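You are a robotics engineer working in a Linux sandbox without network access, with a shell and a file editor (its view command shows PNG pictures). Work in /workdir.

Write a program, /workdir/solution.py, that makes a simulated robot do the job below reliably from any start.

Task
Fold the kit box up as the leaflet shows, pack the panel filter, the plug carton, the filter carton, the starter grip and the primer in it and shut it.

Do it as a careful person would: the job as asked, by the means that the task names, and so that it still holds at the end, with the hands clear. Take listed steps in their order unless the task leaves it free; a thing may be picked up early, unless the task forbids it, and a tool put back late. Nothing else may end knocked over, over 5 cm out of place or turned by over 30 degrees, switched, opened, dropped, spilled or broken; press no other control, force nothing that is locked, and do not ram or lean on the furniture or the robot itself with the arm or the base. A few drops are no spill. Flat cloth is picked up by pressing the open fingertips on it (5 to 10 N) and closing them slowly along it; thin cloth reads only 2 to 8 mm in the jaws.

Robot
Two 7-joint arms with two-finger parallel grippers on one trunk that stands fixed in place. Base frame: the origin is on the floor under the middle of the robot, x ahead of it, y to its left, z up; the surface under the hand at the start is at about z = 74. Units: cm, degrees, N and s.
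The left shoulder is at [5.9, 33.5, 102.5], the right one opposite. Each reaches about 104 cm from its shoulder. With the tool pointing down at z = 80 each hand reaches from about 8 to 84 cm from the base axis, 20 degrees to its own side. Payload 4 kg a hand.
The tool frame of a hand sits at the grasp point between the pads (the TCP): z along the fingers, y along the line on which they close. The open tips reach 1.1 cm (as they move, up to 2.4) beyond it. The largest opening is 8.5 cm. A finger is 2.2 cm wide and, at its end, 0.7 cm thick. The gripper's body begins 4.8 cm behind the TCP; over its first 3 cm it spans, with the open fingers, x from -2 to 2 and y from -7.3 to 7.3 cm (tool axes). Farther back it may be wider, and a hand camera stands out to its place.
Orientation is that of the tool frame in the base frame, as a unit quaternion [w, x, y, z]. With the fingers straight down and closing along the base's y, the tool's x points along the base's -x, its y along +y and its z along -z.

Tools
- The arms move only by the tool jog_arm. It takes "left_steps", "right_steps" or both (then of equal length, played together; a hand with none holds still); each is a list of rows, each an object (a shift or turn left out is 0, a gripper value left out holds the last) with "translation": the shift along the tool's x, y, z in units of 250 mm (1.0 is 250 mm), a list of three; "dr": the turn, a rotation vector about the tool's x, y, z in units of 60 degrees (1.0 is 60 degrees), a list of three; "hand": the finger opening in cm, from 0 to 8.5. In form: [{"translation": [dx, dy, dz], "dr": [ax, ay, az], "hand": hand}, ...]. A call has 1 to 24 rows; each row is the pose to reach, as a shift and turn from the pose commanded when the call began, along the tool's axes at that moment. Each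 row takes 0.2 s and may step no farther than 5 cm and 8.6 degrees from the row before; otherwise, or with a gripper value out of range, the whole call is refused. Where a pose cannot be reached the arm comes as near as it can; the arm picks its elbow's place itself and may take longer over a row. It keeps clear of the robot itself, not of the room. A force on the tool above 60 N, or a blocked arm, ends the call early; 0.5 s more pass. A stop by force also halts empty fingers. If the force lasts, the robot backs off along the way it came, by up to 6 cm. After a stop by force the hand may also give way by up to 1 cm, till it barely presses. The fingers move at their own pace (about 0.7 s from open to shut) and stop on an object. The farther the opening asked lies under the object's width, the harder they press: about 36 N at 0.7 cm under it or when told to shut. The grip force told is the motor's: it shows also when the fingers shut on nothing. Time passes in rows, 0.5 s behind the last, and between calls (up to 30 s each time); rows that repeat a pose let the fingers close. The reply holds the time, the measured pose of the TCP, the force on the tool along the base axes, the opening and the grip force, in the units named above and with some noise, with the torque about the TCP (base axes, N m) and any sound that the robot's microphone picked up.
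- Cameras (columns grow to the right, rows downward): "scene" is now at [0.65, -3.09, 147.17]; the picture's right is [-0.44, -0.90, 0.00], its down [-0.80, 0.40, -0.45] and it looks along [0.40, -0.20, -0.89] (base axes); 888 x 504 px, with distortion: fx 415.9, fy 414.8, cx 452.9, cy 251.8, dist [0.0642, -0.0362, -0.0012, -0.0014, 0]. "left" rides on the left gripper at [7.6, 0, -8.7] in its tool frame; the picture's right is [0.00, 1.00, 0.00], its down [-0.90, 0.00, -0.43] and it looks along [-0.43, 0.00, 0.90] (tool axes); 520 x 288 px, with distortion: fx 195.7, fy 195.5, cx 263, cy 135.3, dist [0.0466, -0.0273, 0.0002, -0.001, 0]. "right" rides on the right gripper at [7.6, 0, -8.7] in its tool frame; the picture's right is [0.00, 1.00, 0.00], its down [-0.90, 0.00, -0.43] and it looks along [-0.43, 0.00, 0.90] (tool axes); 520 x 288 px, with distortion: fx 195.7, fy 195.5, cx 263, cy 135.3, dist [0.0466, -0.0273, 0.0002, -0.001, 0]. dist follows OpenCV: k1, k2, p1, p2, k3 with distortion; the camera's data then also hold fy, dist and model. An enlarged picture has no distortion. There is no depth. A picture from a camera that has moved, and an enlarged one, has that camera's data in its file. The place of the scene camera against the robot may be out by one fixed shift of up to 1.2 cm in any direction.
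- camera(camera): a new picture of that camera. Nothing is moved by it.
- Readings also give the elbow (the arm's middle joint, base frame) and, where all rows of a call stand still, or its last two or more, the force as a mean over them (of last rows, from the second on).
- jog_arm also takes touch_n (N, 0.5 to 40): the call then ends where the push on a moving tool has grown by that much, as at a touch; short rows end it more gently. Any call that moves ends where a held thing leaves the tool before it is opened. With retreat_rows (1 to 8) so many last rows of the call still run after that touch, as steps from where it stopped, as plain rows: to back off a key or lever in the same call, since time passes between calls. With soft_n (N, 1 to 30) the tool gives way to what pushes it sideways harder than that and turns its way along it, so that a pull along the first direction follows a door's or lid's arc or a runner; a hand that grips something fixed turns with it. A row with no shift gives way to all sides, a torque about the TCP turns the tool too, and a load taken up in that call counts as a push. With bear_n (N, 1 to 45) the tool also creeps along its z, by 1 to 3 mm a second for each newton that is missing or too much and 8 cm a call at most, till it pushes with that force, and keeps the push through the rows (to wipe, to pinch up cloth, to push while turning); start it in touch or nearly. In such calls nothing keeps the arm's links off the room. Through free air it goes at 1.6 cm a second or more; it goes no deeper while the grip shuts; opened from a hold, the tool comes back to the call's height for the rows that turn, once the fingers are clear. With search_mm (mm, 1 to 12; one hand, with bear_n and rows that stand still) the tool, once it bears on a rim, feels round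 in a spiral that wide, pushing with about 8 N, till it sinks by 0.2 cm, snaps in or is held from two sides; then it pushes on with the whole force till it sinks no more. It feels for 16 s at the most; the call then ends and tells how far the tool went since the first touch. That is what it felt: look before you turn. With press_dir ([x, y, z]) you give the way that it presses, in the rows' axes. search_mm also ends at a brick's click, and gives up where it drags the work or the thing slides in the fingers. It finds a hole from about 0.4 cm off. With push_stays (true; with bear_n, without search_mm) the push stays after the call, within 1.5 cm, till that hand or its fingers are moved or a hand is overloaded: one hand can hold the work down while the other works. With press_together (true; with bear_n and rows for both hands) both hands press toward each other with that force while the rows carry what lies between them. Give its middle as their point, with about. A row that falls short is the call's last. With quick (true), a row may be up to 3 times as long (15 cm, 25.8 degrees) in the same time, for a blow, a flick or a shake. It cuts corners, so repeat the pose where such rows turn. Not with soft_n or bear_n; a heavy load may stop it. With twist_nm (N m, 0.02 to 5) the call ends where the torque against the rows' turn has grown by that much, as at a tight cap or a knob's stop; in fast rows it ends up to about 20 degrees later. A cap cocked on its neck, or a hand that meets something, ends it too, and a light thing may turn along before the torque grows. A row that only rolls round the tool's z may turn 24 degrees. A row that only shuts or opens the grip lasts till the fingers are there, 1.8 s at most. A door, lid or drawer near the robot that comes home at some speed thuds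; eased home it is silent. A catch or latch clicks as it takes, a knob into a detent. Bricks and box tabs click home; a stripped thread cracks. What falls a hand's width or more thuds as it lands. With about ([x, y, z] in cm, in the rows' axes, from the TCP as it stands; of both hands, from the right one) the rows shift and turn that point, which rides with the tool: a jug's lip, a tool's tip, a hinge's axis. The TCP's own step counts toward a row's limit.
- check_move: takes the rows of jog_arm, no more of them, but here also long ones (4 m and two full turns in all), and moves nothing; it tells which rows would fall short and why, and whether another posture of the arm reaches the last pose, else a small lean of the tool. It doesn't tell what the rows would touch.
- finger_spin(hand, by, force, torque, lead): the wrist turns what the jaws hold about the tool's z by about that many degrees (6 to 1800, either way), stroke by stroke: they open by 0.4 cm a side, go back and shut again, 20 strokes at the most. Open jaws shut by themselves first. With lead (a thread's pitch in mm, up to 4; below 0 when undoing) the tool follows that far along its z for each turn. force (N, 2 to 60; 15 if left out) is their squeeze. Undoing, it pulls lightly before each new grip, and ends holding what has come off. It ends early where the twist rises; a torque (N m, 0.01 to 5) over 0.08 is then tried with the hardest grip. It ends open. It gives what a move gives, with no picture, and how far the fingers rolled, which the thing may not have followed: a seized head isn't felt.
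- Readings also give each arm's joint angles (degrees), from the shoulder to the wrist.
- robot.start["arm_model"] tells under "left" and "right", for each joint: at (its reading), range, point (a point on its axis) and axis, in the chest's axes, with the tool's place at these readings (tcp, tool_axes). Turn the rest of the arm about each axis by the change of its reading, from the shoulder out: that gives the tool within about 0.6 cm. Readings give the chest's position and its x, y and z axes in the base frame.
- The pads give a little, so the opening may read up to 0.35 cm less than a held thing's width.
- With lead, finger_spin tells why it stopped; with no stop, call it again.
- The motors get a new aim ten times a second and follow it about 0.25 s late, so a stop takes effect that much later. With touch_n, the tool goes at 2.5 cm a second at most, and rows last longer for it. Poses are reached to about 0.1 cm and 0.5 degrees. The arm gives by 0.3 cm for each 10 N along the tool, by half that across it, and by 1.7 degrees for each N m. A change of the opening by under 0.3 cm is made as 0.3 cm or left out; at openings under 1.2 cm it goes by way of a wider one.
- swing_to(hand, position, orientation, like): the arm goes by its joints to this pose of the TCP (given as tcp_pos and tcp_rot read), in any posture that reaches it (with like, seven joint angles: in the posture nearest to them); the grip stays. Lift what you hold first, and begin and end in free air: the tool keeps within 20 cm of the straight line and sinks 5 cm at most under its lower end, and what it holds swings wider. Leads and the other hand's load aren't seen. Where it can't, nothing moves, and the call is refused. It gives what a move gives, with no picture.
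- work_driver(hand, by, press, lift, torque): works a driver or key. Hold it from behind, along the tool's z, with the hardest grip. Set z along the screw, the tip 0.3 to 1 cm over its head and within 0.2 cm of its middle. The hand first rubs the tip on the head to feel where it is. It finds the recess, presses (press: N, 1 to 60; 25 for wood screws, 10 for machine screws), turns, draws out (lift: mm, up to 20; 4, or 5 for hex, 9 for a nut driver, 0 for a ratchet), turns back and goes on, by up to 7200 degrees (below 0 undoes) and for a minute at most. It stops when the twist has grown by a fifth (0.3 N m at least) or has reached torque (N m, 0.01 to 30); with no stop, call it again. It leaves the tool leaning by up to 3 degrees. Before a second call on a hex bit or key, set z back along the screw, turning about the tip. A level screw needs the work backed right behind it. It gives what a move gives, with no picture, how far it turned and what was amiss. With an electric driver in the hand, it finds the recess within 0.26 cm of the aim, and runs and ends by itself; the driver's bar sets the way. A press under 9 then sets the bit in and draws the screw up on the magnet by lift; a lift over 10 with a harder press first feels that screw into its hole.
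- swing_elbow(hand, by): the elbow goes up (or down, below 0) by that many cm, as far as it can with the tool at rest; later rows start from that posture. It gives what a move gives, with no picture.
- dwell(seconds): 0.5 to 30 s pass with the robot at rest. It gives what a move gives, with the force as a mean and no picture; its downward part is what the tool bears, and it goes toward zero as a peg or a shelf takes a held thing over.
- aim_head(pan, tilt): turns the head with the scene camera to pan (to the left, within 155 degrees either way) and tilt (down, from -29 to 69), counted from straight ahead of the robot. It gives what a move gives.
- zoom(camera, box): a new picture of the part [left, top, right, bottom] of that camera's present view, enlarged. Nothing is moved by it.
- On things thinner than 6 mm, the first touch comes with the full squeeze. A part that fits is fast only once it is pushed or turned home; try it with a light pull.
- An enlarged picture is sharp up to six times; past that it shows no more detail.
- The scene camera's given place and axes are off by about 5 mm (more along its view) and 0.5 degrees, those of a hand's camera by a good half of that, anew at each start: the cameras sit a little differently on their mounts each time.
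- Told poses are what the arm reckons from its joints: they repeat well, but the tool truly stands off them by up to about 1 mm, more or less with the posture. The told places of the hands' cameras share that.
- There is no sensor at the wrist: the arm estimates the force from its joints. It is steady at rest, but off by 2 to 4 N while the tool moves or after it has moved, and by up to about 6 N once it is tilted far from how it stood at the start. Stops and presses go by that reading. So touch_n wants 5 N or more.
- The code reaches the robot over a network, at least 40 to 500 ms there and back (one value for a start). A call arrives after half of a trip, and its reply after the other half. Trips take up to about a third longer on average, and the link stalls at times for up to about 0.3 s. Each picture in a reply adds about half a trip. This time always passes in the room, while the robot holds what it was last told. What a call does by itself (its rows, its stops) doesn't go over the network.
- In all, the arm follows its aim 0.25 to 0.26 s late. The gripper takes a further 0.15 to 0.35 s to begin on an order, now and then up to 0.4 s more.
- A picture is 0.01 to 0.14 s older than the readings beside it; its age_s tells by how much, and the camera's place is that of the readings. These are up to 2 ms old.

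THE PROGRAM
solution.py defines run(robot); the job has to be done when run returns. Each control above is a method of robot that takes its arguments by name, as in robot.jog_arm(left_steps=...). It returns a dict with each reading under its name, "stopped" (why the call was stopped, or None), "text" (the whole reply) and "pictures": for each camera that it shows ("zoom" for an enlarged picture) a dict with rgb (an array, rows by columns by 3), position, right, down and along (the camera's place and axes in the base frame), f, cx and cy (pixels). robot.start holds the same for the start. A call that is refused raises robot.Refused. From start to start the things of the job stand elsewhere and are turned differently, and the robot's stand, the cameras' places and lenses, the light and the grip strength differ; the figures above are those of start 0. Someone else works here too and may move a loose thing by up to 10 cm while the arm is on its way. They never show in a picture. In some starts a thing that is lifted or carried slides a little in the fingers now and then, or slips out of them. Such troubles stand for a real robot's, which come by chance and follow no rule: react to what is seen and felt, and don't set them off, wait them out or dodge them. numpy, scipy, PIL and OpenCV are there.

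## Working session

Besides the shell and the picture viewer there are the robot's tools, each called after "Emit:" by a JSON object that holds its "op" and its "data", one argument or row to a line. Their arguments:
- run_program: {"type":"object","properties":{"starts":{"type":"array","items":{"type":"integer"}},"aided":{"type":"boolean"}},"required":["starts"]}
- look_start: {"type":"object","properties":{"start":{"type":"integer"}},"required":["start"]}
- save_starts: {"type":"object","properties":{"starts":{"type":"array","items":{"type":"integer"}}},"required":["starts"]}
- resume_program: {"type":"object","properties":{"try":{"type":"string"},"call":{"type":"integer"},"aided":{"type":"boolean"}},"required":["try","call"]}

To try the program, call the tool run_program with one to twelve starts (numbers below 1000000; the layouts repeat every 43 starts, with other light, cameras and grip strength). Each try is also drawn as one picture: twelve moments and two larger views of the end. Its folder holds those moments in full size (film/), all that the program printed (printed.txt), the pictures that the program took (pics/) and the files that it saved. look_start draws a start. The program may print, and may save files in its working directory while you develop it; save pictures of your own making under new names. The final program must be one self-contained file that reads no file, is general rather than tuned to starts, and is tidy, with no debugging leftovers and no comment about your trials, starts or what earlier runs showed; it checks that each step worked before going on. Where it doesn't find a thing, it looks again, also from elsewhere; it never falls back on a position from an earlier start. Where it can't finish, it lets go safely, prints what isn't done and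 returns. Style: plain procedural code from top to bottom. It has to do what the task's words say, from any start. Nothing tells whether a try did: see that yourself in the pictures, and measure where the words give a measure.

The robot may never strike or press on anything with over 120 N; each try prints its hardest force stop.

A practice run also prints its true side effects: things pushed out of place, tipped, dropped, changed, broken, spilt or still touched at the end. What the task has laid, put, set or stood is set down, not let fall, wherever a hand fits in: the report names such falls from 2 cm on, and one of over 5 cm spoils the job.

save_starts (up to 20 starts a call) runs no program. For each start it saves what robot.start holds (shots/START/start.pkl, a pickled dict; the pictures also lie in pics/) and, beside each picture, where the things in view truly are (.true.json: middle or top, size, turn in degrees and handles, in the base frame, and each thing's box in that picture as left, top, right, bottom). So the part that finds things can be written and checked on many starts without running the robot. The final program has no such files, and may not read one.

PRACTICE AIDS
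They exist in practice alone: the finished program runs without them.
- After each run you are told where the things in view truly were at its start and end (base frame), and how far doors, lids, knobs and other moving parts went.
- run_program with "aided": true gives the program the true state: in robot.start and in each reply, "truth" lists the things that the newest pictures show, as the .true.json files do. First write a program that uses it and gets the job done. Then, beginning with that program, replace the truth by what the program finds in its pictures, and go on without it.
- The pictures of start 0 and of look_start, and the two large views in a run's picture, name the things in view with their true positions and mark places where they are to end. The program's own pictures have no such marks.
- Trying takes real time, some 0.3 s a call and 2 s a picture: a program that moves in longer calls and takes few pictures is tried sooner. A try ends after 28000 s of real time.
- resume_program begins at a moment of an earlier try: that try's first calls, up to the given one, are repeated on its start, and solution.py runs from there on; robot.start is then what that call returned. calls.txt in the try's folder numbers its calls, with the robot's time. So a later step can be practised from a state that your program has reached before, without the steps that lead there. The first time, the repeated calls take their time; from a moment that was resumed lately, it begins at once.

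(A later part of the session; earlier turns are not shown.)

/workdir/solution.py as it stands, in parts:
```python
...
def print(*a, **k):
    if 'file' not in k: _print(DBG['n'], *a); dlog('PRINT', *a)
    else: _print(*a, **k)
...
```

```bash
cd /workdir; sed -n '110,274p' dev/f2_vis.py; sed -n '/^def fold_back_wall/,/^def measure_lid/p' dev/f6_job.py
```

```text
def card_votes(picture):
    return np.where(picture['hidden'], 0, 2 * picture['card'] - 1).astype(np.float32)


def search_box(picture, folds, yaws):
    """The place at which the box's shadow figure covers the most card and the least else."""
    step, half = 0.4, 90
    xs, ys = np.arange(-6, 116, step), np.arange(-76, 76, step)
    votes = top_view(picture, card_votes(picture), xs, ys, TABLE)
    around_here = known.get('box', (50, 0))
    best = (-np.inf, None)
    for yaw in yaws:
        figure = np.zeros((2 * half + 1, 2 * half + 1), np.uint8)
        for face in box_faces([*around_here[:2], yaw], folds):
            corners = shadow_of(picture, face, TABLE)
            cv2.fillPoly(figure, [np.round((corners - around_here[:2]) / step + half)[:, ::-1].astype(np.int32)], 1)
        fringe = cv2.dilate(figure, np.ones((9, 9), np.uint8))
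        scores = cv2.matchTemplate(votes, 2 * figure.astype(np.float32) - fringe, cv2.TM_CCORR)
        i, j = np.unravel_index(scores.argmax(), scores.shape)
        if scores[i, j] > best[0]:
            best = (scores[i, j], np.array([xs[i + half], ys[j + half], yaw]))
    return best[1]


def edge_marks(picture, place, folds, span):
    """Pair the box's outer edges with the card's edges in the picture, up to span cm away.

    Gives the panels, the points on them, the pixels found, the edges' normals, and the share of
    the edges in view that was found.
    """
    frames = panel_frames(place, folds)
    figure = cv2.morphologyEx(painted(picture, box_faces(place, folds)), cv2.MORPH_CLOSE, np.ones((3, 3)))
    names, points, pixels, normals = [], [], [], []
    for name, (rim, directions) in RIMS.items():
        low, high = (project(picture, carry(frames[name], at_height(rim, z))) for z in (0, CARD))
        ahead = project(picture, carry(frames[name], at_height(rim + 0.1 * directions, 0))) - low
        for turn in (1, -1):
            normal = turn * unit(ahead[:, ::-1] * [1, -1] + 1e-9)
            upper = ((high - low) * normal).sum(1) > 0
            names += [name] * len(rim)
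            points.append(at_height(rim, upper * CARD))
            pixels.append(np.where(upper[:, None], high, low))
            normals.append(normal)
    names, points, pixels, normals = np.array(names), np.vstack(points), np.vstack(pixels), np.vstack(normals)
    scale = picture['f'] / np.linalg.norm(frames[None][:3, 3] - picture['eye'])
    steps = np.arange(-round(2 * span * scale) - 6, round(2 * span * scale) + 7) / 2
    lines = pixels[:, None] + steps[:, None] * normals[:, None]
    model = sample(figure, lines)
    outer = (model[:, steps >= 1.5].max(1) < 0.5) & (model[:, steps <= -1.5].min(1) > 0.5)
    outer &= sample(picture['hidden'], lines, 1).max(1) == 0
    card = sample(picture['card'], lines)
    offsets = (card.sum(1) - len(steps) / 2) / 2
    mismatch = np.abs(card - (steps < offsets[:, None])).sum(1) / 2
    found = outer & (card[:, :3].min(1) > 0.7) & (card[:, -3:].max(1) < 0.3) & (mismatch < 1.5 + 0.1 * span * scale)
    pixels = pixels + offsets[:, None] * normals
    return names[found], points[found], pixels[found], normals[found], found.sum() / max(outer.sum(), 1)


def edge_errors(picture, place, folds, marks):
    names, points, pixels, normals, _ = marks
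    frames = panel_frames(place, folds)
    spots = np.zeros_like(points)
    for name in set(names):
        spots[names == name] = carry(frames[name], points[names == name])
    return ((project(picture, spots) - pixels) * normals).sum(1)


def calibrate(pictures, place):
    """Fit the flat blank's place and the three cameras' mount errors to all these pictures at once."""
    cameras = list(known['mounts'])
    doubts = np.array([[0.8 if camera == 'scene' else 0.3] * 3 + [0.5 if camera == 'scene' else 0.3] * 3 + [1]
                       for camera in cameras])

    def corrected(values):
        errors = dict(zip(cameras, values[3:].reshape(doubts.shape)))
        return [(placed(p, errors[p['camera']]), errors[p['camera']][6]) for p in pictures]

    def misfit(values):
        return np.concatenate([edge_errors(p, values[:3], {}, m) + blur for (p, blur), m in zip(corrected(values), marks)]
                              + [values[3:] / doubts.ravel()])

    values = np.r_[place, np.zeros(doubts.size)]
    for span in (4, 3, 2, 1, 0.5, 0.4):
        marks = [edge_marks(p, values[:3], {}, span) for p, _ in corrected(values)]
        values = least_squares(misfit, values, loss='soft_l1').x
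    if min(m[4] for m in marks) < 0.7 or np.median(np.abs(misfit(values))) > 0.6:
        raise RuntimeError('the pictures of the blank do not agree')
    known['box'] = values[:3]
    known['mounts'] = dict(zip(cameras, values[3:].reshape(doubts.shape)[:, :6]))


def fit_box(picture, place, folds):
    """Refine the box's place; the folds that are not flat may give a little. Also tells how well it fits."""
    loose = [name for name, angle in folds.items() if angle]
    start = values = np.r_[place, [folds[name] for name in loose]]
    doubts = np.r_[1, 1, 4, np.full(len(loose), 1.5)]

    def bent(values):
        return {**folds, **dict(zip(loose, values[3:]))}

    def misfit(values):
        return np.append(edge_errors(picture, values[:3], bent(values), marks), (values - start) / doubts)

    for span in (1.5, 0.8, 0.4):
        marks = edge_marks(picture, values[:3], bent(values), span)
        values = least_squares(misfit, values, loss='soft_l1', x_scale=doubts, max_nfev=8).x
    return values[:3], marks[4] * min(1, len(marks[0]) / 40)


def fold_scores(picture, name, choices):
    """How well each choice of folds explains the card's outline and a panel's dark cut edges."""
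    middle = carry(panel_frames(known['box'], known['folds'])[name], [*np.mean(PANELS[name][3], 0), 0])
    scale = picture['f'] / np.linalg.norm(middle - picture['eye'])
    size = 2 * round(0.35 * scale) + 1
    cuts = cv2.morphologyEx(picture['light'].astype(np.float32), cv2.MORPH_BLACKHAT, np.ones((size, size)))
    cuts = cv2.GaussianBlur(np.minimum(cuts, 0.5) * ~picture['hidden'] * (picture['card'] > 0.5), (0, 0), 0.1 * scale)
    votes = card_votes(picture)
    scores = []
    for choice in choices:
        folds = {**known['folds'], **choice}
        rim = carry(panel_frames(known['box'], folds)[name], at_height(RIMS[name][0], CARD / 2))
        scores.append((votes * painted(picture, box_faces(known['box'], folds))).sum() / scale ** 2
                      + 2 * sample(cuts, project(picture, rim)).sum())
    return np.array(scores)


def fit_folds(pictures, name, choices):
    known['folds'].update(choices[sum(fold_scores(picture, name, choices) for picture in pictures).argmax()])
    return known['folds'][name]


def fold_angle(pictures, name, low, high):
    """How far a panel stands in these pictures; it is also remembered."""
    return fit_folds(pictures, name, [{name: angle} for angle in range(low, high + 1, 2)])


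def box_points(margin=0.0, place=None):
    """Points all over the box, and as far round it as the margin."""
    frames = panel_frames(known['box'] if place is None else place, known['folds'])
    points = np.vstack([carry(frames[name], at_height(between(rim.mean(0), rim[::skip], size), CARD / 2))
                        for name, (rim, _) in RIMS.items() for size, skip in ((1, 1), (0.66, 3), (0.33, 6))])
    shifts = {(dx, dy, 0) for dx in (-margin, margin) for dy in (-margin, margin)}
    return np.vstack([points + shift for shift in shifts])


def locate_box():
    """Measure where the box is now, with a hand's camera if an arm hides it. Gives the scene camera's picture."""
    picture = look_closer(box_points(4))
    place, fit = fit_box(picture, known['box'], known['folds'])
    for hand in SIDE:
        if fit < 0.5 and np.linalg.norm(measured(hand)[:2, 3] - known['box'][:2]) < 22:
            place, fit = fit_box(look(hand), known['box'], known['folds'])
    if fit < 0.5:
        place = search_box(look('scene'), known['folds'], known['box'][2] + np.arange(-45, 46, 3))
        picture = look_closer(box_points(4, place))
        place, fit = fit_box(picture, place, known['folds'])
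    if fit < 0.4:
        raise RuntimeError('the box is not seen as it should be')
    known['box'] = place
    known['parts'].update({name: slot_of(name) for name in known['packed']})
    return picture


def fold_back_wall():
    if not known['folds'].get('tipped'):
        make_room('lid')
    holder = flap_hand()
    hold(holder, 20, against=(0, -1))
    for _ in range(3):
        tip_tray(OTHER[holder])
        park(OTHER[holder])
        if fold_angle([locate_box()], 'back wall', 0, 70) >= 28:
            return
    raise RuntimeError('the back wall does not stay folded')


def fold_wings_and_flap():
    last = flap_hand()
    for hand, name, along, top, least in ((OTHER[last], OTHER[last] + ' wing', 20, 175, 86),
                                          (last, last + ' wing', 20, 175, 86), (last, 'flap', 1.5 * SIDE[last], 86, 32)):
        if known['folds'].get(name, 0) < least:
            if OTHER[hand] not in known['holding']:
                hold(OTHER[hand], 20, against=(SIDE[hand], 0))
            if hand in known['holding']:
                park(hand)
            fold_up(hand, name, along, 4.13, top, least)
    park(OTHER[last])


def set_tray_down():
    locate_box()
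    lower_tray(OTHER[flap_hand()])
    if fold_angle([locate_box()], 'back wall', 0, 70) < 20:
        raise RuntimeError('the tray does not stay down')
    make_room('shutting')


# ---------------------------------------------------------------- shutting

def on_lid(wall, lid, out):
    """(Y, Z) on the lid's outer face, this far out from its crease, at these angles of the back wall and the lid."""
    return (np.array([7.15, 0.15]) + 4.9 * np.array([cos(wall), sin(wall)])
            + out * np.array([cos(wall + lid), sin(wall + lid)]) + 0.15 * np.array([sin(wall + lid), -cos(wall + lid)]))


def on_flap(lid, flap):
    """(Y, Z) on the flap's outer face, a little beyond its middle, with the back wall upright."""
    slope = 90 + lid + flap
    crease_line = on_lid(90, lid, 13.26) - 0.15 * np.array([sin(90 + lid), -cos(90 + lid)])
    return crease_line + 2.3 * np.array([cos(slope), sin(slope)]) + 0.15 * np.array([sin(slope), -cos(slope)])


def measure_lid(hand):
```

```bash
cd /workdir; ./mk final; python3 -m pyflakes solution.py 2>&1 | head; awk 'length>120' solution.py | wc -l; awk 'length>125' solution.py | wc -l; python3 - <<'E'
import ast,re
s=open('/workdir/solution.py').read(); t=ast.parse(s)
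names=[n.name for n in t.body if isinstance(n,ast.FunctionDef)]+[x.id for n in t.body if isinstance(n,ast.Assign) for x in n.targets if isinstance(x,ast.Name)]
for n in t.body:
    if isinstance(n,(ast.Import,ast.ImportFrom)): names+=[a.asname or a.name for a in n.names]
for n in names:
    if len(re.findall(r'\b'+n+r'\b',s))<2: print('unused',n)
order={n.name:i for i,n in enumerate(t.body) if isinstance(n,ast.FunctionDef)}
for n in t.body:
    if isinstance(n,ast.FunctionDef):
        loc={a.arg for x in ast.walk(n) if isinstance(x,(ast.FunctionDef,ast.Lambda)) for a in x.args.args}|{x.id for x in ast.walk(n) if isinstance(x,ast.Name) and isinstance(x.ctx,ast.Store)}|{x.name for x in ast.walk(n) if isinstance(x,ast.FunctionDef) and x is not n}
        sh=[x for x in loc if x in order]
        if sh: print('shadow',n.name,sh)
        fw={x.id for x in ast.walk(n) if isinstance(x,ast.Name) and x.id in order and x.id not in loc and order[x.id]>order[n.name]}
        if fw: print('forward',n.name,fw)
        st={x.id for x in ast.walk(n) if isinstance(x,ast.Name) and isinstance(x.ctx,ast.Store)}; ld={x.id for x in ast.walk(n) if isinstance(x,ast.Name) and isinstance(x.ctx,ast.Load)}
        un=[x for x in st-ld if x!='_']+[a.arg for a in n.args.args if a.arg not in ld]
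        if un: print('unused local',n.name,un)
E
awk 'length>120 {print FILENAME":"FNR": "$0}' dev/f[0-9]_*.py | cut -c5-
```

```text
python3.13: No module named pyflakes
28
17
forward prepared {'painted', 'hidden_by_arms'}
forward hidden_by_arms {'opening', 'measured'}
forward look {'note'}
forward look_closer {'note'}
forward locate_box {'slot_of', 'measured'}
forward part_masks {'part_points'}
shadow move_both ['hold']
shadow grip ['hold']
shadow travel ['hold']
forward look_for_parts {'spot_parts'}
forward pick {'set_aside'}
f1_head.py:187:                         balls_along((7.8, 0, -10.2), (5, 0, -13), 2.5), balls_along((5, -2.5, -16), (5, 2.5, -16), 2.7)])
f2_vis.py:190:         return np.concatenate([edge_errors(p, values[:3], {}, m) + blur for (p, blur), m in zip(corrected(values), marks)]
f3_parts.py:84:     others = painted(picture, [ring for other in known['parts'] if other != name for ring in np.split(part_points(other), 3)])
f3_parts.py:124:             cv2.fillPoly(figure, [cv2.convexHull(np.round(8 * ((corners - spot) / step + half))[:, ::-1].astype(np.int32))], 1, shift=3)
f3_parts.py:131:     return max((best_at(pieces, yaw) for pieces in postures('starter grip') for yaw in range(0, 360, 4)), key=lambda fit: fit[1])
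f3_parts.py:162:                 fits += [fit_part(picture, name, pieces[0], contour, floor_under([x, y, 0])) for pieces in postures(name)]
f3_parts.py:187:                 points += [at_height(np.linspace(a, b, 25) + depth * inward, TABLE + min(29, 4.3 * depth, 2.3 * (20 - depth)))
f4_move.py:153:         path.append(frame(between(*ends, t), headed(hand, between(first, last, u), between(start[:3, 2], goal[:3, 2], u))))
f5_pack.py:81:     for turn, shift, pitch, slack in ((t, s, p, k) for t in turns for s in shifts for p in (0, 15, -15) for k in (1.8, 0.8)):
f5_pack.py:92:                 cost = (2 * np.maximum(0, 0.6 - room).sum() + 0.4 * abs(shift) + abs(pitch) / 12 + (slack < 1) + 0.2 * width
f5_pack.py:157:         move(hand, [start] * 4 + [frame(start[:3, 3] + shift, start[:3, :3])], step=0.4, hold=2, bear_n=float(max(idle + 6, 3)))
f5_pack.py:203:     held = np.linalg.inv(pose) @ raised(on_table([*place[:2], yaw if name == 'primer' else place[2]]), floor_under(place))
f5_pack.py:217:     path = [frame(carry(box, [side, back, 0]), start[:3, :3]) for back in (y, 5)] if y > 8 and floor_under(pose[:3, 3]) else []
f5_pack.py:225:         path[i] = frame([*stop[:2, 3], TABLE + over + np.interp(np.linalg.norm(outside), [7, 11], [walls, 2.9])], stop[:3, :3])
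f6_job.py:27:         views = {hand: [frame([x - nearer, y - 15 * SIDE[hand], TABLE + 23], headed(hand, side)) for nearer in (0, 3, 6)]
f6_job.py:42:     shapes = [carry(np.linalg.inv(on_table(here)) @ frames[name], at_height(panel[3], 0))[:, :2] for name, panel in PANELS.items()]
f6_job.py:43:     shapes += [np.array([(s * x0, y0), (s * x1, y0), (s * x1, y1), (s * x0, y1)]) for x0, x1, y0, y1 in stage['spots'] for s in (-1, 1)]
f6_job.py:57:             cells = np.clip(np.round(carry(np.linalg.inv(on_table(between(here, place, t))), points)[:, :2] * 4 + 200), 0, 399)
f6_job.py:74:     places = [here] + [np.array([x, y, yaw]) for x in np.arange(40, 57.0) for y in range(-8, 19, 2) for yaw in range(-105, -74, 5)]
f6_job.py:78:     return place, in_the_way(place), np.vstack([carry(on_table(between(here, place, t)), at_height(taken, 0))[:, :2] for t in (0, 0.5, 1)])
f6_job.py:196:             move(hand, [at(0.5 * length + 1, 0.9 * length), at(length + 0.8, 2.5), at(length + 0.8, length * sin(now) - 1)], step=1)
f6_job.py:201:         move(hand, along_edge(now - 5, last, lambda a: 1.0) + [at(0.1 * length, 0.8 * length)] * bool(over) + over, step=0.5, hold=2)
f6_job.py:281:         fold = np.array([-7.17 - 4.92 * cos(angle) - 0.64 * cos(angle + 3), 0.15 + 4.92 * sin(angle) + 0.64 * sin(angle + 3)])
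f6_job.py:309:     move(hand, [at(-11.6, 1, 30), at(-10.9, 2, 32), at(-10.1, 2.9, 34), at(-9.1, 3.8, 36), at(-7.1, 4.5, 38)], step=0.5, hold=1)
f6_job.py:421:                                           (last, last + ' wing', 20, 175, 86), (last, 'flap', 1.5 * SIDE[last], 86, 32)):
f6_job.py:469:     """One hand swings the lid over while the other steadies the tray; then they tuck the flap in and press the lid home."""
f6_job.py:514:     move(pusher, [bracing(9.5, 2.5), bracing(9.5, 9), (pushing([4.9, 11], 3), 0), pushing(on_lid(90, 78, 7.5) + [0, 2.25], 3)])
f6_job.py:556:     known.update(robot=robot, reading=robot.start, clicks=0, mounts={camera: np.zeros(6) for camera in ('scene', *SIDE)},
```

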